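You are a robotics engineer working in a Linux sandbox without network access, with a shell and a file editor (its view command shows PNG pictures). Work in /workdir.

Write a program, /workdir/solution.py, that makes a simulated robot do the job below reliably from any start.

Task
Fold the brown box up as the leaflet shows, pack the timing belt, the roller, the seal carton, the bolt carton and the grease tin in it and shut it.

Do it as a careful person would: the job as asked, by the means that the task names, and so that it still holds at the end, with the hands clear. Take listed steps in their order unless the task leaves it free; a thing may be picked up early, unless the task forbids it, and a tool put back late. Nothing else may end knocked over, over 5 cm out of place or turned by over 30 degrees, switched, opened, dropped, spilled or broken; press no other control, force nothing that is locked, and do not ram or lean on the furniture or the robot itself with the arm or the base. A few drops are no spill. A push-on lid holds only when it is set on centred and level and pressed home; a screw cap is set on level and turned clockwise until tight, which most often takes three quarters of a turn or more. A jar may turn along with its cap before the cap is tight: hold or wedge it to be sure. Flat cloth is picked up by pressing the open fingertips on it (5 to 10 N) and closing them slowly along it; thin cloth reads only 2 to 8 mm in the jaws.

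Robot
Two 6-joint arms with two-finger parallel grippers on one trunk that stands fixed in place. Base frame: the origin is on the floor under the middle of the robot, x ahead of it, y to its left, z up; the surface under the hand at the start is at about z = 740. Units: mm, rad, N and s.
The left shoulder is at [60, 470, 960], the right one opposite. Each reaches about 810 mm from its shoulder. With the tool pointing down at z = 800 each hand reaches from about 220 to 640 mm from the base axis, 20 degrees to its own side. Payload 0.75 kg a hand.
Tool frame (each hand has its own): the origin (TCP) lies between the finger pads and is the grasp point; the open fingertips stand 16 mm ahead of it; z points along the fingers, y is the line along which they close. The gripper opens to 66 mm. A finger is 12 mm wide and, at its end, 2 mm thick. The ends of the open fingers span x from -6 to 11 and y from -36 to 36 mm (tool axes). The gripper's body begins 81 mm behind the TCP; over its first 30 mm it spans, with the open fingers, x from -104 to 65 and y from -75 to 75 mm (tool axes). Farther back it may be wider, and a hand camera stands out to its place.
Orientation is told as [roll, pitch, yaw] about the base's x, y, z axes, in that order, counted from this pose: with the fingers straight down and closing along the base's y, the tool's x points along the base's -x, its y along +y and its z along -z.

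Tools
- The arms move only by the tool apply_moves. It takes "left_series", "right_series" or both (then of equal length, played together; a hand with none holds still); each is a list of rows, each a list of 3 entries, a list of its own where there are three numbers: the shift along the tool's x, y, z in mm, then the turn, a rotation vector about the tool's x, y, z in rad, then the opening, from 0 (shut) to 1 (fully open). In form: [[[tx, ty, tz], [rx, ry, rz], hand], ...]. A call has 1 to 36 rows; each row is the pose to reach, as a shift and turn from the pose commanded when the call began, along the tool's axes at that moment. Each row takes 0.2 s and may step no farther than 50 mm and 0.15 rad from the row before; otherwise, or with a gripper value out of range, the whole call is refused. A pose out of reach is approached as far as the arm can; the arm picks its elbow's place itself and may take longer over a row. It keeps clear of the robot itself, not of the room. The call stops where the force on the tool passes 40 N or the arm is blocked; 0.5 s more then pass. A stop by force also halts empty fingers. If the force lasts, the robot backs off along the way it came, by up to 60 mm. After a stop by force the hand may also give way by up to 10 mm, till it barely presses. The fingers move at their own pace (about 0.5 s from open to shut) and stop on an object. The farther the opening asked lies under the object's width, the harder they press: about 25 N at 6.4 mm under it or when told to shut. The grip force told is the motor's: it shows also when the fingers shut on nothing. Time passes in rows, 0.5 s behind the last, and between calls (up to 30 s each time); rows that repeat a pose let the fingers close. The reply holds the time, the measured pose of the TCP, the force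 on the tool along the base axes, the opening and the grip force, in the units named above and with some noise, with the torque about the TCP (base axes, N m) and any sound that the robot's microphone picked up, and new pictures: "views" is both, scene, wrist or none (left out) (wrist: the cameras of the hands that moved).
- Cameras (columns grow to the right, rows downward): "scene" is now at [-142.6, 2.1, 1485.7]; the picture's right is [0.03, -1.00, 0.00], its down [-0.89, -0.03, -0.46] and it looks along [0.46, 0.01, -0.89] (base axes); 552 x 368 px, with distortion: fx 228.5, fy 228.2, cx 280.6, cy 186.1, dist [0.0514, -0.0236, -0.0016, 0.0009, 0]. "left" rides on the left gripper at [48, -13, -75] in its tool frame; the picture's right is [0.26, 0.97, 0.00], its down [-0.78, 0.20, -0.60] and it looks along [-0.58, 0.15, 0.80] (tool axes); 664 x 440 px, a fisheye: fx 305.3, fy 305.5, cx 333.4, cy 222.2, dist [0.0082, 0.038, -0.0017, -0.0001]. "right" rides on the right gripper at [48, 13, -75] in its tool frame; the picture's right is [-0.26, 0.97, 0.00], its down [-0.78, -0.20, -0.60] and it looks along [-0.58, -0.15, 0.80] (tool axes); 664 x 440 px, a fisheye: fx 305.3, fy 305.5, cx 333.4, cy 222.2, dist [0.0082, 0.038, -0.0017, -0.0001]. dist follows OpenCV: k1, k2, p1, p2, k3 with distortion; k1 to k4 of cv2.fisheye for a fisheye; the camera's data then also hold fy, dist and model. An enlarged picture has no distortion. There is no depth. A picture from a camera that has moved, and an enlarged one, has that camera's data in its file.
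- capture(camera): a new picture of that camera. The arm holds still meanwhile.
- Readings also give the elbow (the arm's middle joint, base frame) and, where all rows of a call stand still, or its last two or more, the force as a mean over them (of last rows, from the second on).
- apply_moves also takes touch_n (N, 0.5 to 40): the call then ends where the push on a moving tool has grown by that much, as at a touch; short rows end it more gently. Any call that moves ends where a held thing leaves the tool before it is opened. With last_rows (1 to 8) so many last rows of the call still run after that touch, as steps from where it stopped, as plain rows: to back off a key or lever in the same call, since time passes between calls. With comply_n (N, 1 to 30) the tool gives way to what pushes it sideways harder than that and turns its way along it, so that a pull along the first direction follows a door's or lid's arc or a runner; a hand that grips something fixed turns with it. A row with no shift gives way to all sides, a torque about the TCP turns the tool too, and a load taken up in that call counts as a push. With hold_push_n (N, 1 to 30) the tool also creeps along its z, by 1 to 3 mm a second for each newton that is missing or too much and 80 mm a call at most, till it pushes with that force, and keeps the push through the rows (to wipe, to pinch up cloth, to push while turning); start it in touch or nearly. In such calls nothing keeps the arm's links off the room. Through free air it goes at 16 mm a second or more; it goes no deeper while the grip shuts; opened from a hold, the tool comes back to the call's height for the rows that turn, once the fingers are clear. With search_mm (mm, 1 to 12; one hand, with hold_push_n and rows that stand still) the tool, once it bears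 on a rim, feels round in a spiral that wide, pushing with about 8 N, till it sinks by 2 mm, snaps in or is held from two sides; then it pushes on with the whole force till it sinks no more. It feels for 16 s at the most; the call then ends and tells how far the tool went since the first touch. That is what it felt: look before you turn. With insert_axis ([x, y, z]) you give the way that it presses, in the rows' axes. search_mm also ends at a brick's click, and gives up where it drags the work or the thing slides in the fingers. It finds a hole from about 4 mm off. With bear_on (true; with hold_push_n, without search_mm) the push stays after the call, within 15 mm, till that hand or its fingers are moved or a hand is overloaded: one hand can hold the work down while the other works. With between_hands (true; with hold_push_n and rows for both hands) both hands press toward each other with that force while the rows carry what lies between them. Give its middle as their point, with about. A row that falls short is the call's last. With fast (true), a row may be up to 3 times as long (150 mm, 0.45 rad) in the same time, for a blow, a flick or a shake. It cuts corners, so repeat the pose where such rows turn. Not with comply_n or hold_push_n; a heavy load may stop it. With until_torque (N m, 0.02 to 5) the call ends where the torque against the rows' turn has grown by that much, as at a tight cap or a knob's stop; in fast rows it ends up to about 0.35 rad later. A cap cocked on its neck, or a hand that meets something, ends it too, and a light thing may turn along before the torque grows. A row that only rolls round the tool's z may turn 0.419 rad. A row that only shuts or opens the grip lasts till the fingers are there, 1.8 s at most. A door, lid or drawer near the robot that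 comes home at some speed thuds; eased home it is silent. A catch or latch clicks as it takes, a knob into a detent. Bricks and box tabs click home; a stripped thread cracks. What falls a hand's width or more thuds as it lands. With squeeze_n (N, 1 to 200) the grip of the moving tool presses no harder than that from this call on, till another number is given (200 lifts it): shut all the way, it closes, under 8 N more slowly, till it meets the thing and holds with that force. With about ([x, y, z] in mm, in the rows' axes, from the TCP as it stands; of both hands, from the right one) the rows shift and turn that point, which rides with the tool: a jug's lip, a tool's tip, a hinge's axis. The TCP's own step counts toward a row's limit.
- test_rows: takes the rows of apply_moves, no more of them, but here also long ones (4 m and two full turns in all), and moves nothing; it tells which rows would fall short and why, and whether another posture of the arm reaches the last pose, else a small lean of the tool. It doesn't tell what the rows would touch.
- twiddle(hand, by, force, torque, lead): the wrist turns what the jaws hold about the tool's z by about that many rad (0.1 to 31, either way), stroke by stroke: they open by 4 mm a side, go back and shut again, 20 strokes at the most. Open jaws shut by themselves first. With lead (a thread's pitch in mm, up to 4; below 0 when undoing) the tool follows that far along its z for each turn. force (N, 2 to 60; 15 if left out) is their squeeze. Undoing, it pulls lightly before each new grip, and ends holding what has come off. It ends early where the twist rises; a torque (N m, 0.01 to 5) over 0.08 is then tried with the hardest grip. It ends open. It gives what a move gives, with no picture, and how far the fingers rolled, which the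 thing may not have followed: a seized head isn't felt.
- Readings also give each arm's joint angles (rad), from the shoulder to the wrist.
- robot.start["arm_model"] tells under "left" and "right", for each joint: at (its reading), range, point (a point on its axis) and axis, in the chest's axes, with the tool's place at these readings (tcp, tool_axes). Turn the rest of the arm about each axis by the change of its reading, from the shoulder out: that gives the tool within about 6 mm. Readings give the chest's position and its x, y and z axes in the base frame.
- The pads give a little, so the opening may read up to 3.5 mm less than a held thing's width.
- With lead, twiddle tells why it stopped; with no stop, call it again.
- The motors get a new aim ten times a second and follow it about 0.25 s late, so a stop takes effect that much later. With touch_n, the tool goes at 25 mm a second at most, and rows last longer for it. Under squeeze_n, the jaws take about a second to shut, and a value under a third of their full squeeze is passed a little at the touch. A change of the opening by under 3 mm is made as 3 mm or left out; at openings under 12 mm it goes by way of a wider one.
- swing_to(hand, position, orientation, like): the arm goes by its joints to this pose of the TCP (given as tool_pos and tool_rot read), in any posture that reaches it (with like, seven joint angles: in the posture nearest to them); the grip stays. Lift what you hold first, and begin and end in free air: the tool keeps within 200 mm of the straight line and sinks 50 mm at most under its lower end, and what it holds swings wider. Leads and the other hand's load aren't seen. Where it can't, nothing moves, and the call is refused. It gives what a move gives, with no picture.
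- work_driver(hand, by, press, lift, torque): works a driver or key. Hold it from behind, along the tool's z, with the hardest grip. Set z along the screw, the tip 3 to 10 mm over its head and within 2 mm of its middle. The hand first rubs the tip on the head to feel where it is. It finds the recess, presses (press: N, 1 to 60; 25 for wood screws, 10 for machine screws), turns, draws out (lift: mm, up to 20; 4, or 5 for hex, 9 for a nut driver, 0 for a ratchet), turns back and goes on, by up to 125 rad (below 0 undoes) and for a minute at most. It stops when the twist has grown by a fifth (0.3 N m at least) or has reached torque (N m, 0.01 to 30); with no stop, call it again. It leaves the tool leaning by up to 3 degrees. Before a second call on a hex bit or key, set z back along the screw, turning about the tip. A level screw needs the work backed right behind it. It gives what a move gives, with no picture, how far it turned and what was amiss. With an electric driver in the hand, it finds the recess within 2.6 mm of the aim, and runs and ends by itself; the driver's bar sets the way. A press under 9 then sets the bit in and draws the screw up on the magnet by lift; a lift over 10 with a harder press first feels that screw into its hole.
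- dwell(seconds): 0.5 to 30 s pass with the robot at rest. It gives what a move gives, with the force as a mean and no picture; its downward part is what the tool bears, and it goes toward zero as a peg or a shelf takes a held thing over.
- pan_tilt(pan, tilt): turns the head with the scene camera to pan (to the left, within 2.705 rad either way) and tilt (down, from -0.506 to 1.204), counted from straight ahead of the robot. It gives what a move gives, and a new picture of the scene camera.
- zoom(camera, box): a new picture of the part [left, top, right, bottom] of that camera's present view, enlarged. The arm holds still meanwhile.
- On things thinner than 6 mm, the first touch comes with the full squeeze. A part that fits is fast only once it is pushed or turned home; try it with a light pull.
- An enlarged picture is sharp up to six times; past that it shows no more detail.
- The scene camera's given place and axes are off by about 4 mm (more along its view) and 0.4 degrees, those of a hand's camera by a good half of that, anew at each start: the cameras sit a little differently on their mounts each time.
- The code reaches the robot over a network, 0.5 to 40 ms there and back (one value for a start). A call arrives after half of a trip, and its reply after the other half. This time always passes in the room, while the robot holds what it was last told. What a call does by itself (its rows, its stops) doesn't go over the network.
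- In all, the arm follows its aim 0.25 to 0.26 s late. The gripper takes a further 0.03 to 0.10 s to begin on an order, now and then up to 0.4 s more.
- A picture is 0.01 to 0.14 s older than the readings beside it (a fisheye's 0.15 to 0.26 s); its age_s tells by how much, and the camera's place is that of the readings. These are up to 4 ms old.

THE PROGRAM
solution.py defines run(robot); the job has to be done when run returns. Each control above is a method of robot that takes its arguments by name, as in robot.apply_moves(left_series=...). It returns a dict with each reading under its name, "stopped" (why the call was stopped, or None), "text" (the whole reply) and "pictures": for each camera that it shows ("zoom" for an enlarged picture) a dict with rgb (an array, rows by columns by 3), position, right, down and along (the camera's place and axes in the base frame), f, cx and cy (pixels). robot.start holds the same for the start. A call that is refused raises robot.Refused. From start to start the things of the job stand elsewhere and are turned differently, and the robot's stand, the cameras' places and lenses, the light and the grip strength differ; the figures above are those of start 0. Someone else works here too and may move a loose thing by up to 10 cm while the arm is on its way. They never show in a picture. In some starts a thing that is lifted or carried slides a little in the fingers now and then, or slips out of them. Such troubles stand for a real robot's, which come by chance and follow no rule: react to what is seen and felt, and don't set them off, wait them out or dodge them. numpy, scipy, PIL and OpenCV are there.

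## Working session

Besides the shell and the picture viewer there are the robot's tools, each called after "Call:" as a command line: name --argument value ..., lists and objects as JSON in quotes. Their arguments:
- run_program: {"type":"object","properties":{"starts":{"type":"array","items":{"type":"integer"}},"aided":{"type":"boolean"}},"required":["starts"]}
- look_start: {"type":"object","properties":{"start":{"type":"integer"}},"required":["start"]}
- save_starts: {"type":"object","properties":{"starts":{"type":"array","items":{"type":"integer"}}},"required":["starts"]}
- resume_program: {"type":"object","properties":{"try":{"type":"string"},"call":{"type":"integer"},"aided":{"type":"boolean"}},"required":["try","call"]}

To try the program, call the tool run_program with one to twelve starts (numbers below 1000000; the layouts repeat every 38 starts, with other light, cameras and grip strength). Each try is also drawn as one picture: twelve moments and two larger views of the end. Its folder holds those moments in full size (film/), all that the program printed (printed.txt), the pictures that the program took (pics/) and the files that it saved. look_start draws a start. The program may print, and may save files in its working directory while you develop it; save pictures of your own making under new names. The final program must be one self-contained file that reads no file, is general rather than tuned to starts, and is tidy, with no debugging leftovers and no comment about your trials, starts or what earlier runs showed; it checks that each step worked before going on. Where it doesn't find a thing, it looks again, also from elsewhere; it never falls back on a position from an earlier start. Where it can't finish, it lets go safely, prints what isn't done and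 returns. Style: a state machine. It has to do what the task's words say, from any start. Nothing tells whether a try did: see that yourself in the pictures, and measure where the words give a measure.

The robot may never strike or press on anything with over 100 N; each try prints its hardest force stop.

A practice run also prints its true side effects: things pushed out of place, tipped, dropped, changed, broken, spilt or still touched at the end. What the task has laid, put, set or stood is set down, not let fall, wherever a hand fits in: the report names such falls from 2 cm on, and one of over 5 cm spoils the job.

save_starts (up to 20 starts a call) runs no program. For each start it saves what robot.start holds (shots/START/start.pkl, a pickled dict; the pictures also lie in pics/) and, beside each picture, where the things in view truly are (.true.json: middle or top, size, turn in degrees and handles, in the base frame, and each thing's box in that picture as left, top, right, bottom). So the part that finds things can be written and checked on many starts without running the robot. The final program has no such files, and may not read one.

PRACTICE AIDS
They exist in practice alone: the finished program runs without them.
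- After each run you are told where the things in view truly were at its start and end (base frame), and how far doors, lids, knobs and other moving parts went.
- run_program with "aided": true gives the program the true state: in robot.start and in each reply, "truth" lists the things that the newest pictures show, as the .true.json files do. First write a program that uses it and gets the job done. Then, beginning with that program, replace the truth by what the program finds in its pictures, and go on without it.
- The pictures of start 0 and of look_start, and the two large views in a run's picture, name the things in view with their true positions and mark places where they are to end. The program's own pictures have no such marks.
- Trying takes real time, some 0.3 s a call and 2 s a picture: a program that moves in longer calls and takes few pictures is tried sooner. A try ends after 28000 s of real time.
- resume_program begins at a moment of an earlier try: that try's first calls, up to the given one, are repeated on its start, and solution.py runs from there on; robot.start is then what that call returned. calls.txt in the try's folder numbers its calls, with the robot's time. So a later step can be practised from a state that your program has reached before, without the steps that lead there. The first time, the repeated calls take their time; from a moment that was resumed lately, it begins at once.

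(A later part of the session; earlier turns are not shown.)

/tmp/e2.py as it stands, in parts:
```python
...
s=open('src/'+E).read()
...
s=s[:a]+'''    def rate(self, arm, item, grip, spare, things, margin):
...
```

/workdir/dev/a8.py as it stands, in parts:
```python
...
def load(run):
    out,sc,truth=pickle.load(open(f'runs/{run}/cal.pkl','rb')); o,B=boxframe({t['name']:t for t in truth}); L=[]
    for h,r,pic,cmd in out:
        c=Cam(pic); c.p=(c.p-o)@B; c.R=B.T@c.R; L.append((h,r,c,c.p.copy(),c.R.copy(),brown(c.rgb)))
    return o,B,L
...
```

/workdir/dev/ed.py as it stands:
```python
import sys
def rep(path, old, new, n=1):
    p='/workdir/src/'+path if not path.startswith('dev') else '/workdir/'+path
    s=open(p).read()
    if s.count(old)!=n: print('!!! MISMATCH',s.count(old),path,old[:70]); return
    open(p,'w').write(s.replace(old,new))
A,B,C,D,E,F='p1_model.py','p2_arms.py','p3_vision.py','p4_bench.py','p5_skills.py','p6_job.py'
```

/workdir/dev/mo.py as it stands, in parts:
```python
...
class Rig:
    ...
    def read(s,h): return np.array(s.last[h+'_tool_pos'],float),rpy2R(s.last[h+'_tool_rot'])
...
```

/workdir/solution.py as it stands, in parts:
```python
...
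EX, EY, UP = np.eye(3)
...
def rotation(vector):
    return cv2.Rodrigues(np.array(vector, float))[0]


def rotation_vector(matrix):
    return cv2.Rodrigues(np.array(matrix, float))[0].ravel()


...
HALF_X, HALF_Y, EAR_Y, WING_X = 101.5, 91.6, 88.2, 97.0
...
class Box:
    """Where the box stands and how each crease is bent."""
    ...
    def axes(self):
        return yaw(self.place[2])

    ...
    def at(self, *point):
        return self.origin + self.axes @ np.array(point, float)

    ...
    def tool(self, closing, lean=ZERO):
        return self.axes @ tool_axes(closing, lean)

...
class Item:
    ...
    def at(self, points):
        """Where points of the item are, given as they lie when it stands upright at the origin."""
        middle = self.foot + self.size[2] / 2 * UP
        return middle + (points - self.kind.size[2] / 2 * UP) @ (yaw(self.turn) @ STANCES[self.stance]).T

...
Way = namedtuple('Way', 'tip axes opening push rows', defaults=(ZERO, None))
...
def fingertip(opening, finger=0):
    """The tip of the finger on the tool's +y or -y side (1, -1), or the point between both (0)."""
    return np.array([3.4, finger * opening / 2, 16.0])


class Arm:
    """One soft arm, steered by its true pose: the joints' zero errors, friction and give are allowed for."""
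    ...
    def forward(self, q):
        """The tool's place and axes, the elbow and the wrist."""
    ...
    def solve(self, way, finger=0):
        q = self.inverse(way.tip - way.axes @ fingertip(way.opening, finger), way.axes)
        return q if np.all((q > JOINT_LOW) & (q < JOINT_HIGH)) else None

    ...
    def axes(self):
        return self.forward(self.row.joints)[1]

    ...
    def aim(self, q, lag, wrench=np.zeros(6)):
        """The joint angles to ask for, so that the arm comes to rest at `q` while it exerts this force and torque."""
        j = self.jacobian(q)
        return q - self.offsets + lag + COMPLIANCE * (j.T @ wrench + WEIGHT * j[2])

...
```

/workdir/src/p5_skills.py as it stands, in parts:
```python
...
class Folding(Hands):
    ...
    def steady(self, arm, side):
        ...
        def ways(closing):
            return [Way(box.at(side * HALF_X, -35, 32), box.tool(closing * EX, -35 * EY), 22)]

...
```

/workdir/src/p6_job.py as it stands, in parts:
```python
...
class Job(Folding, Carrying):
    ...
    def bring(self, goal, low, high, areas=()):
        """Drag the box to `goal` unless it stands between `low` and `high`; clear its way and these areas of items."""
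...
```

```bash
cd /workdir && cat src/p6_job.py; cat dev/build.sh; grep -n "out of reach" runs/141_start44/*.txt | head -5
```

```text
# ------------------------------------------------------------------------------------------- the job

LOCKED = (*FRONT, 'far side', 'near side', 'far front ear', 'near front ear')
TRIES = 7


class Job(Folding, Carrying):
    """The state machine. A state that works leads to the next; one that fails leads by 'recover' back to itself."""

    def __init__(self, robot):
        body = Body(robot)
        super().__init__(body, Bench(body))
        self.states = {
            'survey the table': self.survey,
            'calibrate the arms': self.calibrate,
            **{f'raise the {end} side': partial(self.side, end) for end in ('far', 'near')},
            **{f'fold the {end} {row} ear in': partial(self.ear, end, row)
               for end in ('near', 'far') for row in ('back', 'front')},
            'bend the inner wall': self.inner_wall,
            'lock the front wall': self.front,
            **{f'raise the {end} wing': partial(self.wing, end) for end in ('far', 'near')},
            'raise the flap': self.flap,
            'slide the box between the hands': self.centre,
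            **{f'pack the {name}': partial(self.pack, name) for name in KINDS},
            'raise the lid': self.raise_lid,
            'shut the box': self.shut,
        }
        self.todo, self.failures = list(self.states), Counter()

    def run(self):
        state = self.todo[0]
        while state != 'end':
            state = self.recover() if state == 'recover' else self.attempt(state)
        print('Not done: ' + ', '.join(self.todo) + '.' if self.todo else 'The box is folded, packed and shut.')

    def attempt(self, state):
        try:
            self.states[state]()
        except (Trouble, self.body.robot.Refused) as trouble:
            print(f'Failed to {state}: {trouble}.')
            self.failures[state] += 1
            return 'recover'
        self.todo.remove(state)
        return self.todo[0] if self.todo else 'end'

    def recover(self):
        """Take the hands out of the work; then try again, or give up."""
        for _ in range(3):
            try:
                for arm in sorted(self.body.arms, key=lambda arm: -arm.tip()[2]):
                    if arm.tip()[2] < TABLE + 240:
                        self.withdraw(arm)
                self.park()
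                break
            except (Trouble, self.body.robot.Refused) as trouble:
                print(f'Failed to clear the hands: {trouble}.')
        return self.todo[0] if self.failures[self.todo[0]] < TRIES else 'end'

    # ---- getting ready

    def survey(self):
        self.park()
        self.bench.survey()

    def calibrate(self):
        """Photograph the flat blank from many poses of each hand; this tells the joints' and cameras' errors."""
        bench, random = self.bench, np.random.default_rng(sum(self.failures.values()))
        views = [bench.look()]
        for arm, span in (self.right, (-170, 30)), (self.left, (30, 280)):
            ways, solids = [], bench.solids(box=True)
            for x, y, z, turn, way_of_lean, lean in random.uniform((-130, span[0], 60, -50, -25, 0),
                                                                   (110, span[1], 150, 140, 115, 40), (300, 6)):
                axes = tool_axes(np.r_[heading(90 + arm.sign * turn), 0], -lean * np.r_[heading(arm.sign * way_of_lean), 0])
                way = Way(bench.box.at(x, y, z), axes, OPEN)
                if len(ways) < 10 and arm.ease([way], solids, room=40) > 0.8:
                    ways.append(way)
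            for way in sorted(ways, key=lambda way: arm.solve(way)[5]):
                arm.travel(way, solids, margin=25)
                views.append(bench.wrist(arm))
            self.park(arm)
        before = bench.box
        bench.look()
        if np.linalg.norm(bench.box.origin - before.origin) > 3:
            raise Trouble('the blank has been moved')
        bench.box, bench.errors = fit_cameras(views, bench.box)
        for arm in self.body.arms:
            arm.set_offsets(bench.errors[arm.name][6:])
        bench.survey()

    def bring(self, goal, low, high, areas=()):
        """Drag the box to `goal` unless it stands between `low` and `high`; clear its way and these areas of items."""
        bench = self.bench
        for _ in range(12):
            self.park()
            bench.spot(bench.look())
            for name in sorted(KINDS.keys() - bench.items.keys()):
                self.locate(name)
            place = bench.box.place
            there = np.all((place >= low) & (place <= high))
            boxes = [bench.box.changed(share * (goal - place) * (not there)) for share in np.linspace(0.2, 1, 5)]
            in_way = [item for item in bench.items.values() if intrudes(item, boxes[-1], areas)
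                      or not there and any(intrudes(item, box, BLANK) for box in boxes)]
            if in_way:
                self.put_aside(self.locate(in_way[0].name), boxes)
            elif there:
                return
            else:
                self.drag(boxes[-1])
        raise Trouble('the box does not come to its place')

    def prepare(self, near=0, far=142, turn=0, farthest=406, landing=0):
        """Make room for folding work that reaches this far from the box's middle toward and away from the robot.

        A finger is to come down on the table as far as `landing` in front of the box's middle.
        """
        landing += self.bench.edge
        low, high = max(PLATFORM_EDGE + near, landing, 345), min(self.bench.leaflet[0] - far, max(farthest, landing + 14))
        low = min(low, high - 8)
        spare = min(7, (high - low) / 2)
        self.bring((np.clip(402, low + spare, high - spare), -60, turn), (low, -68, turn - 0.04), (high, -52, turn + 0.04),
                   ELBOW_ROOM)

    def release(self, holder):
        self.park(holder.other)
        self.lift_off(holder)

    # ---- folding

    @staticmethod
    def side_flap(end):
        return Flap(f'{end} side', np.array([SIDES[end] * HALF_X, -50, 0]), -SIDES[end] * EX, WALL, -10 * EY, 0.35, 12, 154)

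    def side(self, end):
        if end == 'far':
            self.prepare(far=163, farthest=392)
        elif self.bench.leaflet[0] > 548:
            self.prepare(near=211, landing=168)
        else:
            self.prepare(near=207, far=128, turn=0.09)
        self.hold(self.left, (-28 if end == 'far' else 0, 55), EX, 40, OPEN, 26)
        self.raise_flap(self.right, self.side_flap(end), 84, -80, (f'{end} front ear', f'{end} back ear'))
        self.release(self.left)

    def ear(self, end, row):
        name, arm, y = f'{end} {row} ear', *((self.right, -1) if row == 'front' else (self.left, 1))
        self.prepare(**{end: 158 if end == 'far' else 193})
        if row == 'front':
            self.hold(self.left, (0, 42), EX, 40, 52, 26)
        else:
            self.hold(self.right, (0, -20), -EX, -25, 30, 26)
        for top in (146, 149, 152, None):
            angle = self.peer(arm, 115 * y, name)[name]
            if angle > 72:
                return self.release(arm.other)
            if top:
                self.bench.expect(**{name: self.turn_ear(arm, SIDES[end], y, angle, top + 3 * y)})
        raise Trouble(f'the {name} does not stay in')

    def inner_wall(self):
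        self.prepare()
        flap = Flap('inner wall', np.array([-15, -143, 0]), EY, 49.3, ZERO, 0, 0, 0)
        for vigour in (5, 5, 7, 9, 9):
            angles = self.peer(self.right, -160, 'wall top')
            bend = angles['wall top'] + angles['inner wall']
            if bend > 12:
                return
            bend = self.pinch(self.right, flap, bend * (bend > 4), vigour, inset=9, farthest=40)
            self.bench.expect(wall_top=bend / 2, inner_wall=0)
        raise Trouble('the inner wall does not stay up')

    def front_stands(self):
        angles = self.peer(self.right, -120, *FRONT, height=110)
        stands = angles['front wall'] > 80 and sum(map(angles.get, FRONT)) > 200
        if stands:
            self.bench.expect(**dict.fromkeys(LOCKED, 90))
        return stands

    def front(self):
        bench, right, x = self.bench, self.right, 45
        self.park()
        bench.look(*FRONT)
        self.prepare(far=170)
        self.hold(self.left, (0, 45), EX, 40, 8, 26)
        if self.front_stands():
            self.approach(right, Way(bench.box.at(x, -80, 22), bench.box.tool(EY), 40))
        else:
            for end in SIDES:
                angle = self.peer(right, -80, f'{end} side')[f'{end} side']
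                if angle < 88:
                    self.sweep(right, self.side_flap(end), angle, 96)
            angles = self.peer(right, -150, *FRONT, height=110)
            self.body.clicks = 0
            (self.shove_front if sum(map(angles.get, FRONT)) > 130 else self.roll_front)(right, x)
            bench.expect(**dict.fromkeys(LOCKED, 90))
        self.lock_front(right, x, self.left)
        self.park(self.left)
        if not (self.front_stands() and self.body.clicks):
            raise Trouble('the tabs did not click into their slots')
        bench.bent -= set(LOCKED)

    def wing(self, end):
        if end == 'far':
            self.prepare(far=150)
        else:
            self.prepare(near=208, far=115, landing=156)
        self.hold(self.right, (-45 if end == 'far' else 0, 164), EX, -36, 20, 24)
        lean = EY * (4 if end == 'far' else 10)
        flap = Flap(f'{end} wing', np.array([SIDES[end] * WING_X, 272, 0]), -SIDES[end] * EX, 40, lean, 0.28, 10, 158)
        self.raise_flap(self.left, flap, 88, 290)
        self.release(self.right)

    def flap(self):
        """The flap is bent only part of the way: its spring against the front wall is what keeps the lid shut."""
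        self.prepare(far=115)
        self.hold(self.right, (-35, 164), EX, -36, 20, 24)
        self.raise_flap(self.left, Flap('flap', np.array([0, 312.7, 0]), -EY, FLAP, ZERO, 0.3, 10, 96), 46, 320)
        self.release(self.right)

    # ---- packing and shutting

    def centre(self):
        low = max(350, self.bench.edge + HALF_X)
        self.bring((max(367, low + 8), -15, 0), (low, -35, -0.07), (max(384, low + 16), 5, 0.07))

    def pack(self, name):
        """Set an item down at its place in the box. One that has fallen in is taken up again, if that can be done."""
        bench, set_down = self.bench, False
        for attempt in range(7):
            self.park()
            bench.look()
            item = self.locate(name)
            goal, inside = self.slot(item), bench.in_box(item) and not item.tipped
            if inside and set_down and np.linalg.norm(item.foot[:2] - goal.foot[:2]) < 9 and bench.wall_gap(item) > 5:
                return
            rating, *how = self.plan(item, self.either_way(goal))
            if inside and (set_down and rating < 0.1 or attempt + self.failures[f'pack the {name}'] > 4):
                return
            if rating > 0.1:
                self.carry(item, *how)
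                set_down = True
            else:
                self.put_aside(item, [bench.box])
        raise Trouble(f'the {name} does not get into the box')

    def opening(self):
        """Measure how far the lid has come round, from 0 (flat on the table) to 180 degrees (shut)."""
        self.bench.look(*BACK)
        return sum(map(self.bench.box.angles.get, BACK))

    def spread_walls(self):
        """Set both side walls upright; the right hand ends holding the near one."""
        self.steady(self.right, 1)
        self.withdraw(self.right)
        self.bench.look()
        self.steady(self.right, -1)

    def raise_lid(self):
        self.park()
        self.opening()
        self.spread_walls()
        for _ in range(3):
            if self.opening() > 12:
                break
            self.peer(self.left, 115)
            for side in SIDES.values():
                self.turn_ear(self.left, side, 1, 72, 104)
            self.peer(self.left, 280, 'near wing')
            self.lift_lid(self.left)
            self.bench.expect(back_wall=12, lid=12)
            self.park(self.left)
        else:
            raise Trouble('the lid does not stay up')
        self.swing_lid(self.left, LID_UP)
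        self.withdraw(self.right)
        self.left.move(self.peg(70, 8, 140, 48), self.peg(40, 0, 150, 48), self.peg(28, 0, 190, 48), step=15)
        self.bench.expect(back_wall=48, lid=6)
        self.park()
        self.opening()
        if self.bench.box.angles['back wall'] < 20:
            raise Trouble('the back wall did not come up')

    def shut(self):
        bench = self.bench
        self.park()
        self.opening()
        if self.failures['shut the box'] and bench.box.angles['lid'] < 40:
            bench.expect(flap=54)
            self.spread_walls()
            self.withdraw(self.right)
            self.park()
        self.swing_lid(self.left, LID_OVER)
        bench.look('lid')
        self.tuck_flap(self.right, self.left)
        self.park()
        self.right.wait(5)
        bench.look('lid', 'flap')
        if bench.agreement < 0.93 or sum(map(bench.box.angles.get, BACK)) < 175 or bench.box.angles['flap'] < 42:
            raise Trouble('the lid does not stay shut')


def run(robot):
    Job(robot).run()
cd /workdir; for f in src/p*.py; do python3 -c "import sys; print(open(sys.argv[1]).read().rstrip()+'\n\n')" $f; done | python3 -c "import sys; print(sys.stdin.read().rstrip())" > solution.py
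if [ "$1" != final ]; then cat dev/dbg.py >> solution.py; [ -n "$1" ] && echo "$1" >> solution.py; fi
python3 -c "import runpy; runpy.run_path('solution.py')"
runs/141_start44/printed.txt:150:   NOTE[887] right hand out of reach, approached as far as the arm can: row 14 (row 14: the arm would meet the robot's body; short by 5.0 mm and 0.035 rad) steady:1523 spread_walls:2111 raise_lid:2116
runs/141_start44/printed.txt:151:Failed to raise the lid: a move was stopped: out of reach.
runs/141_start44/printed.txt:157:   NOTE[904] right hand out of reach, approached as far as the arm can: row 12 (row 12: the arm would meet the robot's body; short by 4.0 mm and 0.017 rad) steady:1523 spread_walls:2111 raise_lid:2116
runs/141_start44/printed.txt:158:Failed to raise the lid: a move was stopped: out of reach.
runs/141_start44/printed.txt:164:   NOTE[921] right hand out of reach, approached as far as the arm can: row 11 (row 11: the arm would meet the robot's body; short by 3.0 mm and 0.017 rad) steady:1523 spread_walls:2111 raise_lid:2116
```

```bash
cd /workdir && cat dev/dbg.py | head -150; sed -n 135,165p runs/141_start44/printed.txt
```

```text
# ======== debug add-on
import pickle as _pk, glob as _gl, time as _tm, sys as _sys
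np.set_printoptions(precision=1, suppress=True, linewidth=200)
_SEEN = {}; _N = [0]; _LOOKS = []; _JOB = []
STOP_AT = None
def _tn(n):
    n = n.replace('near', 'left').replace('far', 'right').replace('wing', 'lid wing')
    return 'brown box ' + ('lid flap' if n == 'flap' else n)
def _short(n): return ''.join(w[0] for w in n.split()) if n not in ('flap','far wing') else {'flap':'flap','far wing':'fwg'}[n]
class _R:
    def __init__(s, r): s.r = r; s.start = r.start; s.Refused = r.Refused; s.now = {}; s.clock = r.start['clock']; s.note(r.start)
    def note(s, rep):
        s.now = {t['name']: t for t in rep.get('truth', [])}; _SEEN.update(s.now); s.clock = rep.get('clock', s.clock)
    def __getattr__(s, k):
        def call(**kw):
            rep = getattr(s.r, k)(**kw); _N[0] += 1; s.note(rep)
            if k == 'apply_moves' and globals().get('FILM') and _N[0] >= FILM: s.note(s.r.zoom(camera='scene', box=[130, 90, 400, 290])); _N[0] += 1
            if k == 'apply_moves':
                for l in rep['text'].split('\n'):
                    if l.startswith(('stopped', 'heard')) or 'out of reach' in l: print(f'   NOTE[{_N[0]}]', l.replace('; the commanded pose is now the measured one','').replace(' (the readings are from after the stop)','')[:200], _where())
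            return rep
        return call
def _where():
    f = _sys._getframe(); out = []
    while f:
        if f.f_code.co_name not in ('_where','call','play','_play','move','run','attempt','_attempt','<module>','_run_code','_run_module_as_main','_w'): out.append(f'{f.f_code.co_name}:{f.f_lineno}')
        f = f.f_back
    return ' '.join(out[:3])
def _true_box(now):
    if 'brown box' not in now: return None
    c = now['brown box']; A = [(0, 0)]; P = [c['centre'][:2]]
    for n, p in (('left side', (-101.5, 0)), ('right side', (101.5, 0)), ('front wall', (0, -91.6)), ('back wall', (0, 91.6))):
        if 'brown box ' + n in now: A.append(p); P.append(now['brown box ' + n]['pivot'][:2])
    A = np.array(A, float); P = np.array(P, float); a = A - A.mean(0); p = P - P.mean(0); y0 = np.radians(c['yaw'])
    y = np.arctan2((a[:, 0] * p[:, 1] - a[:, 1] * p[:, 0]).sum() + 3000 * np.sin(y0), (a * p).sum() + 3000 * np.cos(y0))
    return np.r_[P.mean(0) - yaw(y)[:2, :2] @ A.mean(0), y]
def _angs(names=None):
    now = _JOB[0].body.robot.now
    return ' '.join(f"{_short(n)}={now[_tn(n)]['now']:.0f}" for n in (names or PANELS) if _tn(n) in now and 'now' in now[_tn(n)] and (names or abs(now[_tn(n)]['now']) > 1.5))
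_fit = fit_box; _LAST = {}
def fit_box(views, box, loose=(), bent=()):
    out = _fit(views, box, loose, bent); _LAST.update(views=views, box=box, loose=tuple(loose), bent=tuple(bent), q=out[1]); return out
_look = Bench.look; _vinit = View.__init__
def _vi(s, picture, *a):
    _vinit(s, picture, *a); s.rgb = picture['rgb']; s.gain = None
View.__init__ = _vi
def look(s, *loose, arm=None):
    before = s.box
    try: return _look(s, *loose, arm=arm)
    finally:
        r = s.body.robot; tb = _true_box(_SEEN); b = s.box; k = len(_LOOKS); _LOOKS.append(0)
        tr = {n: _SEEN[_tn(n)]['now'] for n in PANELS if 'now' in _SEEN.get(_tn(n), {})}
        show = [n for n in PANELS if n in loose or abs(b.angles[n] - tr.get(n, b.angles[n])) > 6]
        print(f'  look{k}[{_N[0]}] {arm.name[0] if arm else "s"} q={_LAST["q"]:.2f} at', b.place * (1, 1, 57.3), 'err', None if tb is None else (b.place - tb) * (1, 1, 57.3),
              *[f'{_short(n)}={b.angles[n]:.0f}/{tr.get(n, np.nan):.0f}' for n in show])
        V = [dict(name=v.name, rgb=cv2.imencode('.png', v.rgb)[1], place=v.place, axes=v.axes, focal=v.focal, centre=v.centre, lens=v.lens, free=cv2.imencode('.png', np.uint8(v.free))[1]) for v in _LAST['views']]
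        _pk.dump(dict(views=V, place=before.place, angles=before.angles, loose=loose, bent=_LAST['bent'], true=(tb, tr), got=(b.place, b.angles)), open(f'look{k:03d}.pkl', 'wb'))
Bench.look = look
_spot = Bench.spot
def spot(s, view, names=KINDS, *a, **k):
    found = _spot(s, view, names, *a, **k)
    if len(names) == 1:
        n = list(names)[0]; t = _SEEN.get(n)
        print(f'  spot {view.name[0]}{"K" * bool(k.get("keen"))} {n}', *([f'STANCE{s.items[n].stance}/{t and t.get("tilt")}'] if found and (s.items[n].stance or t and t.get('tilt')) else []), *((s.items[n].foot, None if t is None else np.r_[s.items[n].foot[:2] - t['centre'][:2], (np.degrees(s.items[n].turn) - t['yaw'] + 45) % 90 - 45]) if found else ('MISSING', t and (t['centre'], t.get('tilt')))))
    return found
Bench.spot = spot
def _wrap(cls, name, show):
    f = getattr(cls, name)
    def _w(s, *a, **k):
        out = f(s, *a, **k); print(f'  {name}[{_N[0]}]', show(s, out, *a, **k)); return out
    setattr(cls, name, _w)
_wrap(Carrying, 'plan', lambda s, o, item, goals: (item.name, round(o[0], 2), o[1] and o[1].name, o[2] and tuple(o[2]), o[3] and o[3].foot))
for _n in ('steady', 'swing_lid', 'tuck_flap', 'lift_lid', 'roll_front', 'shove_front', 'lock_front'): _wrap(Folding, _n, lambda s, o, arm, *a, **k: f'w={arm.width:.1f} ' + _angs())
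_wrap(Hands, 'drag', lambda s, o, goal: goal.place)
_wrap(Carrying, 'tug', lambda s, o, item, b: item.foot)
_wrap(Bench, 'map_table', lambda s, o: (s.leaflet, s.edge, [(b.centre + b.half * (1, 1, 1))[1].round() for b in s.furniture[-3:-2]], [(b.centre - b.half)[1].round() for b in s.furniture[-2:-1]], {k[:4]: v.foot[:2].round().tolist() for k, v in s.items.items()}, {k: np.r_[e[:3], np.degrees(e[6:])] for k, e in s.errors.items() if e.any()}))
_play0 = Body.play
def _play(s, plans, **o):
    want = {a: rows[-1] for a, rows in plans.items()}
    try: return _play0(s, plans, **o)
    finally:
        out = [f'{_N[0]} {_where()}']
        for a in s.arms:
            row = want.get(a, a.row); P, A = a.forward(row.joints)[:2]; w = P + A @ fingertip(0)
            if a in want or row.push.any(): out.append(f"| {a.name[0]}{'*' if a in want else ' '} at {(w - (0, 0, TABLE)).round()} err {(a.tip() - w).round(1)} push {row.push.round()} F {np.array(s.last[a.name + '_ft_force']).round()} w {a.width:.1f}/{row.opening:.0f} g {a.squeeze:.0f}")
        with open('moves.txt', 'a') as f: f.write(' '.join(out) + ' # ' + _angs() + '\n')
Body.play = _play
def _state(job):
    b = job.bench; plain = lambda v: {k: x for k, x in v.__dict__.items() if k not in ('view', 'body', 'kind')}
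    return dict(arms=[dict(offsets=a.offsets, sent=a.sent, row=tuple(a.row)) for a in job.body.arms], todo=list(job.todo), errors=b.errors, bent=set(b.bent), leaflet=b.leaflet, edge=b.edge,
                box=b.box and (b.box.place, b.box.angles), furniture=[tuple(x) for x in b.furniture], items=[(i.name, i.foot, i.turn, i.stance) for i in b.items.values()],
                overview=b.overview and {k: v for k, v in plain(b.overview).items() if k not in ('colours', 'rgb')}, plan=b.floor_plan and plain(b.floor_plan), last={k: v for k, v in job.body.last.items() if k != 'pictures'}, n=_N[0], seen=dict(_SEEN))
def _restore(job, d):
    b = job.bench
    for a, x in zip(job.body.arms, d['arms']): a.offsets, a.sent, a.row = x['offsets'], x['sent'], Row(*x['row'])
    job.todo = [s for s in job.states if list(job.states).index(s) >= list(job.states).index(globals().get('FROM') or d['todo'][0])]
    b.errors, b.bent, b.leaflet = d['errors'], d['bent'], d['leaflet']; b.box = Box(*d['box'][0], d['box'][1]); b.furniture = [Solid(*x) for x in d['furniture']]
    b.items = {i[0]: Item(*i) for i in d['items']}; b.overview = View.__new__(View); b.overview.nearest = 0; b.overview.__dict__.update(d['overview']); b.floor_plan = Patch.__new__(Patch); b.floor_plan.__dict__.update(d['plan'])
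    job.body.last = d['last']; _N[0] = d['n']; _SEEN.update(d['seen']); b.edge = d.get('edge') or (262 if d['leaflet'][0] > 650 else 195)
_attempt0 = Job.attempt
def _attempt(s, state):
    s.right.wait(0.2); L = s.body.last
    print(f'== {state} @call {_N[0]} t={L["clock"]:.0f}')
    _pk.dump(_state(s), open(f"st_{L['clock']:.1f}_{L['right_tool_pos'][0]:.0f}.pkl", 'wb'))
    if state == STOP_AT or sum(s.failures.values()) >= MAX_FAIL: return 'end'
    return _attempt0(s, state)
Job.attempt = _attempt
MAX_FAIL = 4
def run(robot):
    r = _R(robot); job = Job(r); _JOB.append(job)
    if r.clock > 1:
        fs = sorted(_gl.glob(f'/workdir/runs/{globals().get("RUN", "")}*/st_*.pkl'), key=lambda f: (-abs(float(f.split('st_')[1].split('_')[0]) - r.clock), f)); _restore(job, _pk.load(open(fs[-1], 'rb'))); print('restored', fs[-1], r.clock)
    if globals().get('RESYNC'):
        for a in job.body.arms:
            P = np.array([280., -a.sign * 500, 1036]); job.body.last = r.swing_to(hand=a.name, position=P.tolist(), orientation=[0, 0, 0]); a.sent = P, FINGERS_DOWN
            a.row = a.row._replace(joints=a.joints(), push=ZERO)
    try: (globals().get('EXP') or Job.run)(job)
    finally: print('final', _angs()); print(' ' * 2500)
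_anchor0 = Arm.anchor
def _anchor(s):
    e = lambda a: (a.tip() - a.forward(a.row.joints)[0] - a.axes @ fingertip(0)).round(1)
    before = e(s), e(s.other), s.other.force.round(), s.body.last['clock']
    _anchor0(s)
    print(f'  anchor[{_N[0]}] {s.name} err {before[0]} -> {e(s)} other {before[1]} -> {e(s.other)} F {before[2]} -> {s.other.force.round()} w {s.width} dt {s.body.last["clock"] - before[3]:.1f}', _where())
Arm.anchor = _anchor
  plan[831] ('bolt carton', np.float64(0.6), 'left', (270, 30), array([377.9, -49.5, 743. ]))
  spot lK bolt carton [665.3 392.1 740. ] [-1.7  2.1 -0. ]
  look75[849] s q=0.99 at [374.8 -18.5   0.1] err [-2.   1.5  0.1]
  spot sK bolt carton [377.8 -51.3 743. ] [-2.2  0.7 -0.3]
== pack the grease tin @call 851 t=1601
  look76[852] s q=0.99 at [374.8 -18.5   0. ] err [-2.   1.5  0. ]
  spot sK grease tin [520.9 448.3 740. ] [ -3.1   1.3 -12. ]
  plan[853] ('grease tin', 0.85, 'left', (150, 30), array([436.7,  19.6, 743. ]))
  spot lK grease tin [521.5 449.  740. ] [ -2.5   2.  -12. ]
  look77[872] s q=0.99 at [374.9 -18.5   0.1] err [-1.9  1.5  0.1]
  spot sK grease tin [437.3  17.2 743. ] [ -2.7   1.2 -41. ]
== raise the lid @call 874 t=1642
  look78[875] s q=0.99 at [374.7 -18.5   0.1] err [-2.1  1.5  0.1] bw=1/0 l=-1/-0
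  steady[880] w=2.5 fw=89 wt=92 iw=87 fs=89 ffe=90 fbe=87 ns=90 nfe=90
  look79[882] s q=0.99 at [374.8 -19.8  -0.6] err [-2.4  1.4  0. ]
   NOTE[887] right hand out of reach, approached as far as the arm can: row 14 (row 14: the arm would meet the robot's body; short by 5.0 mm and 0.035 rad) steady:1523 spread_walls:2111 raise_lid:2116
Failed to raise the lid: a move was stopped: out of reach.
  anchor[889] right err [-8.7  5.8  4.3] -> [-0.7 -0.9  3.1] other [-1.5  1.5  1.5] -> [-1.5  1.5  1.5] F [ 1.  0. -0.] -> [ 1.  0. -0.] w 14.5 dt 0.8 _anchor:2284 travel:541 park:1199
== raise the lid @call 891 t=1677
  look80[892] s q=0.99 at [367.4 -22.1  -0.7] err [-2.2  1.3  0.2] bw=1/0 l=-1/-0
  steady[897] w=2.7 fw=89 wt=92 iw=87 fs=89 ffe=90 fbe=87 ns=89 nfe=90
  look81[899] s q=0.99 at [366.2 -22.   -0.9] err [-2.2  1.4  0. ]
   NOTE[904] right hand out of reach, approached as far as the arm can: row 12 (row 12: the arm would meet the robot's body; short by 4.0 mm and 0.017 rad) steady:1523 spread_walls:2111 raise_lid:2116
Failed to raise the lid: a move was stopped: out of reach.
  anchor[906] right err [-2.6 -0.1  2.2] -> [-3.3 -2.   1. ] other [-1.7  1.6  1.7] -> [-1.7  1.6  1.7] F [0. 0. 0.] -> [0. 1. 0.] w 14.3 dt 0.8 _anchor:2284 travel:541 park:1199
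== raise the lid @call 908 t=1711
  look82[909] s q=0.99 at [364.9 -22.6  -0.8] err [-2.5  1.8  0.1] bw=1/0 l=-1/-0
  steady[914] w=2.7 fw=89 wt=92 iw=87 fs=89 ffe=90 fbe=87 ns=89 nfe=90
  look83[916] s q=0.99 at [365.8 -24.2  -1.2] err [-2.   1.4  0.1]
   NOTE[921] right hand out of reach, approached as far as the arm can: row 11 (row 11: the arm would meet the robot's body; short by 3.0 mm and 0.017 rad) steady:1523 spread_walls:2111 raise_lid:2116
Failed to raise the lid: a move was stopped: out of reach.
```

```bash
cd /workdir && sed -n 1,110p src/p1_model.py; cat src/p4_bench.py
```

```text
"""Fold a die-cut box with two arms, pack five parts into it and shut it.

Lengths are in mm and forces in N; hinge angles and leans are in degrees, joint angles and yaws in rad.
The box frame has its origin on the table under the middle of the box floor, with Y toward the lid.
"Far" and "near" are the box's +X and -X sides.
"""
from collections import Counter, namedtuple
from functools import partial
from itertools import product

import cv2
import numpy as np
from scipy.ndimage import gaussian_filter1d
from scipy.spatial.transform import Rotation

TABLE = 740.0
ZERO = np.zeros(3)
EX, EY, UP = np.eye(3)


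class Trouble(Exception):
    """A step did not work; the state machine clears the hands and tries it again."""


# ------------------------------------------------------------------------------------------- geometry

def unit(v):
    return np.asarray(v, float) / np.linalg.norm(v)


def rotation(vector):
    return cv2.Rodrigues(np.array(vector, float))[0]


def rotation_vector(matrix):
    return cv2.Rodrigues(np.array(matrix, float))[0].ravel()


def roll(a):
    c, s = np.cos(a), np.sin(a)
    return np.array([[1, 0, 0], [0, c, -s], [0, s, c]])


def pitch(a):
    c, s = np.cos(a), np.sin(a)
    return np.array([[c, 0, s], [0, 1, 0], [-s, 0, c]])


def yaw(a):
    c, s = np.cos(a), np.sin(a)
    return np.array([[c, -s, 0], [s, c, 0], [0, 0, 1]])


def heading(degrees):
    return np.array([np.cos(np.radians(degrees)), np.sin(np.radians(degrees))])


def tool_axes(closing, lean=ZERO):
    """Axes of a hand that points down and closes along `closing`, its wrist tilted by the vector `lean`."""
    y = unit(closing)
    return rotation(np.cross(UP, np.radians(lean))) @ np.column_stack([np.cross(y, -UP), y, -UP])


def grid(low, high, step):
    """Points on the table, x by y."""
    x, y = np.meshgrid(np.arange(low[0], high[0], step), np.arange(low[1], high[1], step), indexing='ij')
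    return np.dstack([x, y, np.full(x.shape, TABLE)])


def hull(points):
    """The corners of the convex hull of plane points, counter-clockwise, as indices."""
    return cv2.convexHull(np.asarray(points, np.float32), returnPoints=False).ravel()


def outward(polygon):
    side = np.roll(polygon, -1, 0) - polygon
    return np.c_[side[:, 1], -side[:, 0]] / np.maximum(np.linalg.norm(side, axis=1), 1e-9)[:, None]


def outside(polygon, points):
    """How far points lie beyond the sides of a convex polygon (negative inside)."""
    normals = outward(polygon)
    return (points @ normals.T - (normals * polygon).sum(1)).max(-1)


def gap(a, b):
    """The distance between two convex polygons (negative if they overlap)."""
    return max((q @ outward(p).T - (outward(p) * p).sum(1)).min(0).max() for p, q in ((a, b), (b, a)))


Solid = namedtuple('Solid', 'centre axes half')


def block(low, high, axes=np.eye(3), origin=ZERO):
    low, high = np.array(low, float), np.array(high, float)
    return Solid(origin + axes @ (low + high) / 2, axes, (high - low) / 2)


def estimate(residuals, spread, tolerance, start):
    """Parameters that bring the residuals toward zero, outliers aside; `spread` is how large each may be."""
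    x = np.array(start, float)
    for _ in range(3):
        now = residuals(x)
        slope = np.column_stack([(residuals(x + step / 1000) - now) * 1000 for step in np.diag(spread)])
        weighted = slope.T * 0.2 / (tolerance ** 2 + now ** 2)
        x -= spread * np.linalg.solve(weighted @ slope + np.eye(len(x)), weighted @ now + x / spread)
    return x


def climb(score, start, steps):
# ------------------------------------------------------------------------------------------- the bench

WORK_LOW, WORK_HIGH = np.array([215, -640]), np.array([840, 640])
TABLE_TOP = block((0, -1500, 600), (1500, 1500, TABLE))


class Bench:
    """What is known about the table and the things on it, and the ways of looking at them."""

    def __init__(self, body):
        self.body = body
        self.errors = {'scene': np.zeros(6), 'left': np.zeros(12), 'right': np.zeros(12)}
        self.overview = self.box = self.leaflet = self.floor_plan = None
        self.edge = PLATFORM_EDGE
        self.furniture = [*OWN_BODY, block((520, -1500, 600), (1500, 1500, 1100))]
        self.items, self.bent, self.doubted, self.agreement = {}, set(), ZERO, 0

    def solids(self, box=False):
        """The furniture and the items, and on request the table and the box."""
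        solids = self.furniture + [item.solid() for item in self.items.values()]
        return Solids(solids + ([TABLE_TOP, *self.box.solids()] if box else []))

    # ---- pictures

    def zoom(self, points):
        """An enlarged view of these points from the head."""
        pixels, size = self.overview.pixels(np.array(points, float)), self.overview.free.shape[::-1]
        frame = np.r_[np.maximum(pixels.min(0) - 4, 0), np.minimum(pixels.max(0) + 4, size)]
        picture = self.body.robot.zoom(camera='scene', box=frame.astype(int).tolist())['pictures']['zoom']
        return View(picture, self.errors['scene'], self.body.arms)

    def zoom_table(self, low, high):
        return self.zoom(list(product((low[0], high[0]), (low[1], high[1]), (TABLE, TABLE + 30))))

    def zoom_box(self):
        corners = np.vstack(self.box.corners())
        return self.zoom([*corners, *(self.box.at(x, y, 0) for x in (-200, 200) for y in (-260, 430))])

    def wrist(self, arm):
        arm.wait(0.4, views='wrist')
        return View(self.body.last['pictures'][arm.name], self.errors[arm.name], self.body.arms, arm)

    # ---- the room

    def survey(self):
        """Find the leaflet, the blank, the items and the free parts of the table."""
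        picture = self.body.robot.pan_tilt(pan=0.0, tilt=0.95)['pictures']['scene']
        self.overview = View(picture, self.errors['scene'], self.body.arms)
        view = self.zoom_table((180, -450), (760, 450))
        self.box, agreement = fit_box([view], search_box(view, Box(400, -80, 0)))
        if agreement < 0.9:
            raise Trouble('the blank is not in view')
        self.leaflet = find_leaflet(view)
        self.find_items()
        self.map_table()

    def map_table(self):
        """Find the table's front edge, its bare parts and the furniture round it."""
        plan = Patch(self.overview, (200, -800), (900, 800), 4, is_table)
        things = plan.cover(self.box.corners() + [item.corners() for item in self.items.values()])
        plan.marked |= cv2.dilate(things, np.ones((7, 7))) > 0
        self.floor_plan, (foot, middle) = plan, self.leaflet
        x, y = plan.ground[:, 0, 0], plan.ground[0, :, 1]
        off_table = plan.marked[:, (y > -350) & (y < 450)].mean(1) < 0.85
        self.edge = x[off_table & (x > 236) & (x < 280)].max(initial=PLATFORM_EDGE) + 10
        bare = plan.marked[(x > max(foot - 330, 280)) & (x < foot + 120)].mean(0)
        right = y[(y < -400) & (bare < 0.5)].max(initial=-800)
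        left = y[(y > middle + 350) & (bare < 0.85)].min(initial=800)
        self.furniture = [
            *OWN_BODY,
            block((0, -215, 0), (60, 215, 310), pitch(np.radians(26)), np.array([foot, middle, TABLE])),
            block((foot + 40, middle - 215, TABLE), (foot + 300, middle + 215, TABLE + 80)),
            block((foot + 260, -1500, 0), (1500, 1500, 2000)),
            block((0, -1500, 0), (1500, min(right - 90, -620), 970)),
            block((250, left, 0), (1500, 1500, TABLE + 35)),
            block((foot - 120, left + 100, 0), (1500, 1500, TABLE + 320))]

    def spot(self, view, names=KINDS, low=WORK_LOW, high=WORK_HIGH, keen=False):
        """Note the items that a view shows; returns their names. A keen look also finds half-hidden and tipped ones."""
        sheet = np.r_[self.leaflet, TABLE] + [(x, y, z) for x, z in ((0, 0), (135, 280)) for y in (-205, 205)]
        walls = [corners for corners in self.box.corners() if corners[:, 2].max() > TABLE + 10]
        guesses, found = [(UPRIGHT, [], 0.6, 0)], []     # stance, what may hide it, least share in view, handicap
        view.nearest = self.edge - 10
        if keen:
            guesses += [(UPRIGHT, walls, 0.4, 0.08), (ON_SIDE, walls, 0.7, 0.15), (ON_END, walls, 0.7, 0.16)]
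            for name in self.items.keys() - set(names):
                view.hide(self.items[name].corners())
        for name in names:
            seen = [(fit - handicap, item) for *guess, handicap in guesses
                    for fit, item in sightings(view, name, low, high, sheet, *guess)]
            if seen:
                item = self.items[name] = max(seen, key=lambda entry: entry[0])[1]
                item.foot += self.in_box(item) * CARD * (view.place - item.foot) / (view.place[2] - TABLE)
                found.append(name)
        return found

    def find_items(self, names=KINDS, keen=False):
        """Look over the table from the head, part by part, until these items are found; returns the missing ones."""
        missing = list(names)
        parts = [(WORK_LOW, (WORK_HIGH[0], -150)), ((WORK_LOW[0], 100), WORK_HIGH), ((200, -300), (700, 300))]
        if len(missing) == 1 and missing[0] in self.items:
            foot = self.items[missing[0]].foot[:2]
            parts.insert(0, (foot - 150, foot + 150))
        for low, high in parts:
            if missing:
                found = self.spot(self.zoom_table(low, high), missing, keen=keen)
                missing = [name for name in missing if name not in found]
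        return missing

    def on_table(self, item):
        """Whether there is table all round an item."""
        plan = self.floor_plan
        cells = np.int32((item.outline(18) - plan.ground[0, 0, :2]) / plan.step)
        return bool(np.all((cells >= 0) & (cells < plan.marked.shape)) and plan.marked[tuple(cells.T)].all())

    def wall_gap(self, item):
        """How far an item keeps from the walls, inside the box."""
        flat = self.box.local(item.corners())[:, :2]
        return min((flat - (-100, -83.5)).min(), ((100, 90) - flat).min())

    def in_box(self, item):
        return self.wall_gap(item) > -6

    def contents(self):
        return [item for item in self.items.values() if self.in_box(item)]

    # ---- the box

    def emptied(self, view):
        """The view with what lies in the box blanked out."""
        for item in self.contents():
            view.hide(item.corners(3))
        return view

    def look(self, *loose, arm=None):
        """Measure the box's place and creases from the head, and from a hand too if one is given."""
        views = [self.emptied(self.zoom_box())] + ([self.emptied(self.wrist(arm))] if arm else [])
        box, agreement = fit_box(views, self.box, loose, self.bent)
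        if agreement < 0.9:
            views[0] = self.emptied(self.zoom_table((180, -500), (760, 500)))
            box, agreement = max((box, agreement), fit_box(views, search_box(views[0], self.box), loose, self.bent),
                                 fit_box(views, self.box, {*loose, *self.bent}), key=lambda fit: fit[1])
        if agreement < 0.8:
            raise Trouble('the box does not look as expected')
        self.move_box(box)
        self.agreement = agreement
        self.bent.update(loose)
        return views[0]

    def move_box(self, box):
        """Note where the box is now; what lies in it goes along."""
        for item in self.contents():
            item.foot, item.turn = box.at(*self.box.local(item.foot)), item.turn + box.place[2] - self.box.place[2]
        self.box = box

    def expect(self, **angles):
        self.box = self.box.changed(angles={name.replace('_', ' '): angle for name, angle in angles.items()})
```

```bash
cd /workdir && sh dev/build.sh final && cat > /tmp/off.py <<'E'
import glob,pickle,runpy,numpy as np,sys
S=runpy.run_path('/workdir/solution.py'); globals().update(S)
np.set_printoptions(precision=1,suppress=True,linewidth=200)
for d in sorted(glob.glob('/workdir/runs/13[3-6]_*')+glob.glob('/workdir/runs/141_*')):
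    for f in sorted(glob.glob(d+'/st_*.pkl'),key=lambda f:float(f.split('st_')[1].split('_')[0])):
        try: s=pickle.load(open(f,'rb'))
        except Exception as e: continue
        if s['todo'] and s['todo'][0]=='raise the lid':
            a=Arm.__new__(Arm); a.sign=1.; a.shoulder=np.array([60,-470,960.]); a.offsets=s['arms'][1]['offsets']
            box=Box(*s['box'][0],s['box'][1]); out=[]
            for c in (1,-1):
                w=Way(box.at(-HALF_X,-35,32),rotation(-0.1*box.axes[:,1])@box.tool(c*EX,-28*EY),0)
                q=a.solve(w)
                if q is None: out.append(None); continue
                P,A=a.forward(a.aim(q,0,np.r_[-5,0,-12,0,0,0]))[:2]
                out.append(np.r_[P+A@fingertip(0)-w.tip, np.degrees(rotation_vector(A@w.axes.T))])
            print(d[-12:],s['box'][0]*(1,1,57),s['leaflet'][0].round(),s['edge'],*out); break
E
python3 /tmp/off.py
```

```text
/133_start56 [376.8 -19.3   0.5] 536.0 195.0 [-20.9  -3.   -9.6  -2.    3.2   2.9] [-20.7  -3.8  -9.9  -2.2   3.1   2.8]
/135_start47 [376.2 -19.3   0.3] 658.0 254.0 [-7.9  1.2 -5.6 -0.2  0.8 -1. ] [-8.5  1.5 -5.6 -0.1  0.8 -0.9]
/136_start15 [380.5 -21.    0.4] 674.0 262.0 [-20.5  -2.   -8.1  -1.4   3.2   1.8] [-20.6  -2.6  -8.4  -1.6   3.1   1.8]
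/136_start23 [380.3 -18.3   0.6] 664.0 262.0 [-19.2   6.6  -8.8  -0.9   0.8   1.2] [-19.5   6.7  -8.8  -0.9   0.8   1.2]
/136_start25 [376.3 -16.5   0.5] 622.0 195.0 [-21.4   4.6  -4.8  -0.4   0.    3.4] [-21.6   4.8  -4.9  -0.4   0.1   3.5]
/136_start39 [378.1 -20.4   0.6] 618.0 195.0 [-7.5 -0.2 -3.4  0.3  1.4 -0.6] [-8.1 -0.  -3.6  0.3  1.5 -0.6]
/136_start41 [380.2 -21.9   0.4] 672.0 262.0 [-22.3  -2.1  -9.1  -2.1  -0.5   6.9] [-21.7  -2.3  -9.2  -2.2  -0.5   6.9]
/136_start46 [373.  -19.5   0.4] 660.0 254.0 [-5.5  2.2 -3.1  0.6  2.7 -2.5] [-6.4  2.2 -3.3  0.6  2.8 -2.4]
/136_start47 [374.4 -20.    0.1] 660.0 254.0 [-7.6  1.4 -5.6 -0.1  0.8 -1. ] [-8.2  1.7 -5.6 -0.1  0.8 -0.9]
/136_start53 [378.4 -19.9   0.5] 674.0 262.0 [-21.1  -1.2  -9.1  -1.5   3.1   2.1] [-21.1  -1.7  -9.4  -1.7   3.1   2.1]
/136_start56 [376.4 -16.2   0.3] 536.0 195.0 [-20.7  -3.6  -9.3  -2.    3.1   2.8] [-20.5  -4.4  -9.6  -2.3   3.1   2.8]
/136_start61 [379.9 -22.3   0.7] 664.0 258.0 [-18.4   6.2  -8.9  -1.    0.6   1.3] [-18.7   6.3  -8.9  -1.    0.6   1.3]
s/136_start8 [375.3 -18.8   0.6] 660.0 254.0 [-5.9  2.5 -2.6  0.7  2.8 -2.6] [-6.8  2.5 -2.8  0.6  2.9 -2.5]
/141_start10 [375.6 -18.8   0.5] 574.0 195.0 [-19.9   1.   -6.6  -1.3   1.8   3.6] [-19.8   0.5  -6.8  -1.4   1.8   3.6]
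/141_start40 [380.4 -20.6   0.7] 670.0 262.0 [-14.9   4.   -6.8  -1.   -1.7   4. ] [-14.8   4.4  -6.7  -0.9  -1.7   4.1]
/141_start42 [377.9 -21.2   0.8] 608.0 195.0 [-11.6   5.8  -6.1  -0.2   0.3  -2.1] [-12.3   6.3  -6.   -0.    0.3  -2.1]
/141_start43 [377.1 -21.5   0.7] 528.0 195.0 [-20.    2.6  -9.8  -2.3  -2.5   8.2] [-19.2   2.6  -9.7  -2.3  -2.5   8.2]
/141_start44 [374.9 -18.5   0.1] 672.0 254.0 [-20.8   3.2  -8.7  -1.7  -0.1   4.7] [-20.5   3.1  -8.7  -1.7  -0.1   4.7]
/141_start45 [377.1 -21.6   0.7] 568.0 195.0 [-14.7  -0.   -8.8  -1.4   0.4   2.4] [-14.7  -0.   -8.8  -1.4   0.4   2.4]
/141_start49 [378.3 -21.2   0.5] 660.0 258.0 [-13.8  -2.5  -7.8  -1.    1.    0.4] [-14.1  -2.4  -7.8  -1.    1.    0.5]
/141_start50 [384.4 -15.9   0.7] 682.0 262.0 [-28.1   1.7  -9.9  -2.4   0.3   6.7] [-27.4   1.3  -9.9  -2.5   0.3   6.6]
/141_start51 [377.5 -21.2   1. ] 632.0 195.0 [-25.1  -4.  -11.   -2.6   0.8   6.7] [-24.3  -4.5 -11.1  -2.8   0.7   6.6]
/141_start52 [375.5 -21.4   0.4] 628.0 195.0 [-19.9   9.2  -6.   -0.8  -1.5   3.3] [-20.1   9.6  -5.8  -0.7  -1.5   3.3]
/141_start54 [376.5 -23.2   0.8] 672.0 254.0 [-19.1   1.6  -8.6  -1.9  -2.1   5.9] [-18.6   1.8  -8.5  -1.9  -2.2   5.9]
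/141_start88 [382.4 -23.8   0.8] 682.0 262.0 [-27.4   1.7  -9.5  -2.2   0.5   6.5] [-26.9   1.3  -9.6  -2.4   0.4   6.5]
```

```bash
cd /workdir && cat > /tmp/e.py <<'E'
exec(open('/workdir/dev/ed.py').read())
rep(E, "box.tool(closing * EX, -35 * EY), 22)]", "box.tool(closing * EX, -28 * EY), 22)]")
rep(F, """        low = max(350, self.bench.edge + HALF_X)
        self.bring((max(367, low + 8), -15, 0), (low, -35, -0.07), (max(384, low + 16), 5, 0.07))""",
"""        self.bring((371, -15, 0), (365, -35, -0.07), (388, 5, 0.07))""")
E
python3 /tmp/e.py && sh dev/build.sh "MAX_FAIL=9;RUN='141'" && grep -n "edge" src/*.py | grep -v "def edge\|edge(\|'s edge" | head -20
```

```text
src/p3_vision.py:127:        edge = self.flatten(np.array([PLATFORM_EDGE + 8, 0, PLATFORM_TOP]))[0]
src/p3_vision.py:129:        return (ground[..., 0] > max(edge, self.nearest)) & (reach < 2.2 * (self.place[2] - TABLE))
src/p3_vision.py:181:def misfit(box, views, edges):
src/p3_vision.py:186:        for view, e in zip(views, edges)])
src/p3_vision.py:275:        edges = [view.edges(varied(change), reach) for view in views]
src/p3_vision.py:276:        change = estimate(lambda x: misfit(varied(x), views, edges), spread, reach / 4, change)
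src/p3_vision.py:294:        edges = [view.edges(apply(change)[0], reach if view.arm else min(reach, 8)) for view in views]
src/p3_vision.py:295:        change = estimate(lambda x: misfit(apply(x)[0], views, edges), spread, reach / 3, change)
src/p3_vision.py:298:        good = sum((abs(misfit(box, [view], [e])) < 1.5).sum() for view, e in zip(views, edges) if view.name == name)
src/p4_bench.py:14:        self.edge = PLATFORM_EDGE
src/p4_bench.py:58:        """Find the table's front edge, its bare parts and the furniture round it."""
src/p4_bench.py:65:        self.edge = x[off_table & (x > 236) & (x < 280)].max(initial=PLATFORM_EDGE) + 10
src/p4_bench.py:83:        view.nearest = self.edge - 10
src/p5_skills.py:381:        """The shut fingertips behind the lid, this far along it; their flank bears on its edge while it is low."""
src/p5_skills.py:451:# The front wall's, its top's and the inner wall's angles; the wrist's lean; the opening; how far behind the edge
src/p5_skills.py:629:        steps = [step for step in steps if (item.foot + step)[0] > max(bench.edge, 225) + 25
src/p5_skills.py:638:        Drawn sideways by its top, an item that stands on its edge lies down.
src/p6_job.py:116:        landing += self.bench.edge
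```

Call:
resume_program --try "141_start44" --call 874 --aided true

```text
start 44: the program ran to its end; ended at 1826 s after 105 calls; force stops 1, the hardest at 40 N; side effects: none; picture: runs/143_start44/film.png
truly, at the start (base frame, mm): brown box middle [462.0, -27.0, 741.0], turned 11.0 degrees; timing belt middle [616.0, -285.0, 753.0], turned 109.0 degrees; brown box inside top [462.0, -25.0, 743.0], turned 11.0 degrees; roller middle [327.0, -289.0, 753.0], turned 152.0 degrees; seal carton middle [422.0, 463.0, 751.0], turned -150.0 degrees; bolt carton middle [667.0, 390.0, 752.0], turned -57.0 degrees; grease tin middle [524.0, 447.0, 752.0], turned 102.0 degrees; brown box left front ear middle [361.0, -166.0, 741.0], turned to -0.0 degrees (shut 90.0, open 0.0); brown box front wall middle [484.0, -140.0, 741.0], turned to -0.0 degrees (shut 90.0, open 0.0); brown box left side middle [338.0, -50.0, 741.0], turned to 0.0 degrees (shut 90.0, open 0.0); brown box wall top middle [489.0, -167.0, 741.0], turned to -0.0 degrees (shut 90.0, open 0.0); brown box inner wall middle [494.0, -194.0, 741.0], turned to 0.0 degrees (shut 90.0, open 0.0); brown box lid flap middle [400.0, 300.0, 741.0], turned to 0.0 degrees (shut 90.0, open 0.0); brown box lid middle [419.0, 196.0, 741.0], turned to 0.0 degrees (shut 90.0, open 0.0); brown box left lid wing middle [305.0, 177.0, 741.0], turned to 0.0 degrees (shut 90.0, open 0.0); brown box left back ear middle [317.0, 63.0, 741.0], turned to 0.0 degrees (shut 90.0, open 0.0)
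truly, at the end (base frame, mm): brown box middle [369.0, -25.0, 741.0], turned 0.0 degrees; timing belt middle [315.0, -17.0, 756.0], turned 90.0 degrees; brown box inside top [369.0, -24.0, 743.0], turned 0.0 degrees; seal carton middle [371.0, 14.0, 754.0], turned 89.0 degrees; vice jaw middle [283.0, -680.0, 950.0], slid to -0.0 (shut 0.0, open 80.0); vice screw bar middle [208.0, -680.0, 926.0], turned to -0.0 degrees (shut 0.0, open 200.0)
truly, parts that move: brown box left front ear turns from 90 (shut) to 0 (open) degrees: -0 at the start, -75.5 to 148.2 on the way, 89.6 at the end; brown box front wall turns from 90 (shut) to 0 (open) degrees: -0 at the start, -0.2 to 90.6 on the way, 89.4 at the end; brown box left side turns from 90 (shut) to 0 (open) degrees: 0 at the start, 0 to 160 on the way, 89.4 at the end; brown box wall top turns from 90 (shut) to 0 (open) degrees: -0 at the start, -0.1 to 96.9 on the way, 91.9 at the end; brown box inner wall turns from 90 (shut) to 0 (open) degrees: 0 at the start, -1.3 to 109.7 on the way, 87.3 at the end; brown box lid flap turns from 90 (shut) to 0 (open) degrees: 0 at the start, 0 to 109.5 on the way, 86.7 at the end; brown box lid turns from 90 (shut) to 0 (open) degrees: 0 at the start, -0.3 to 92.8 on the way, 92.8 at the end; brown box left lid wing turns from 90 (shut) to 0 (open) degrees: 0 at the start, 0 to 158 on the way, 89.4 at the end
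```

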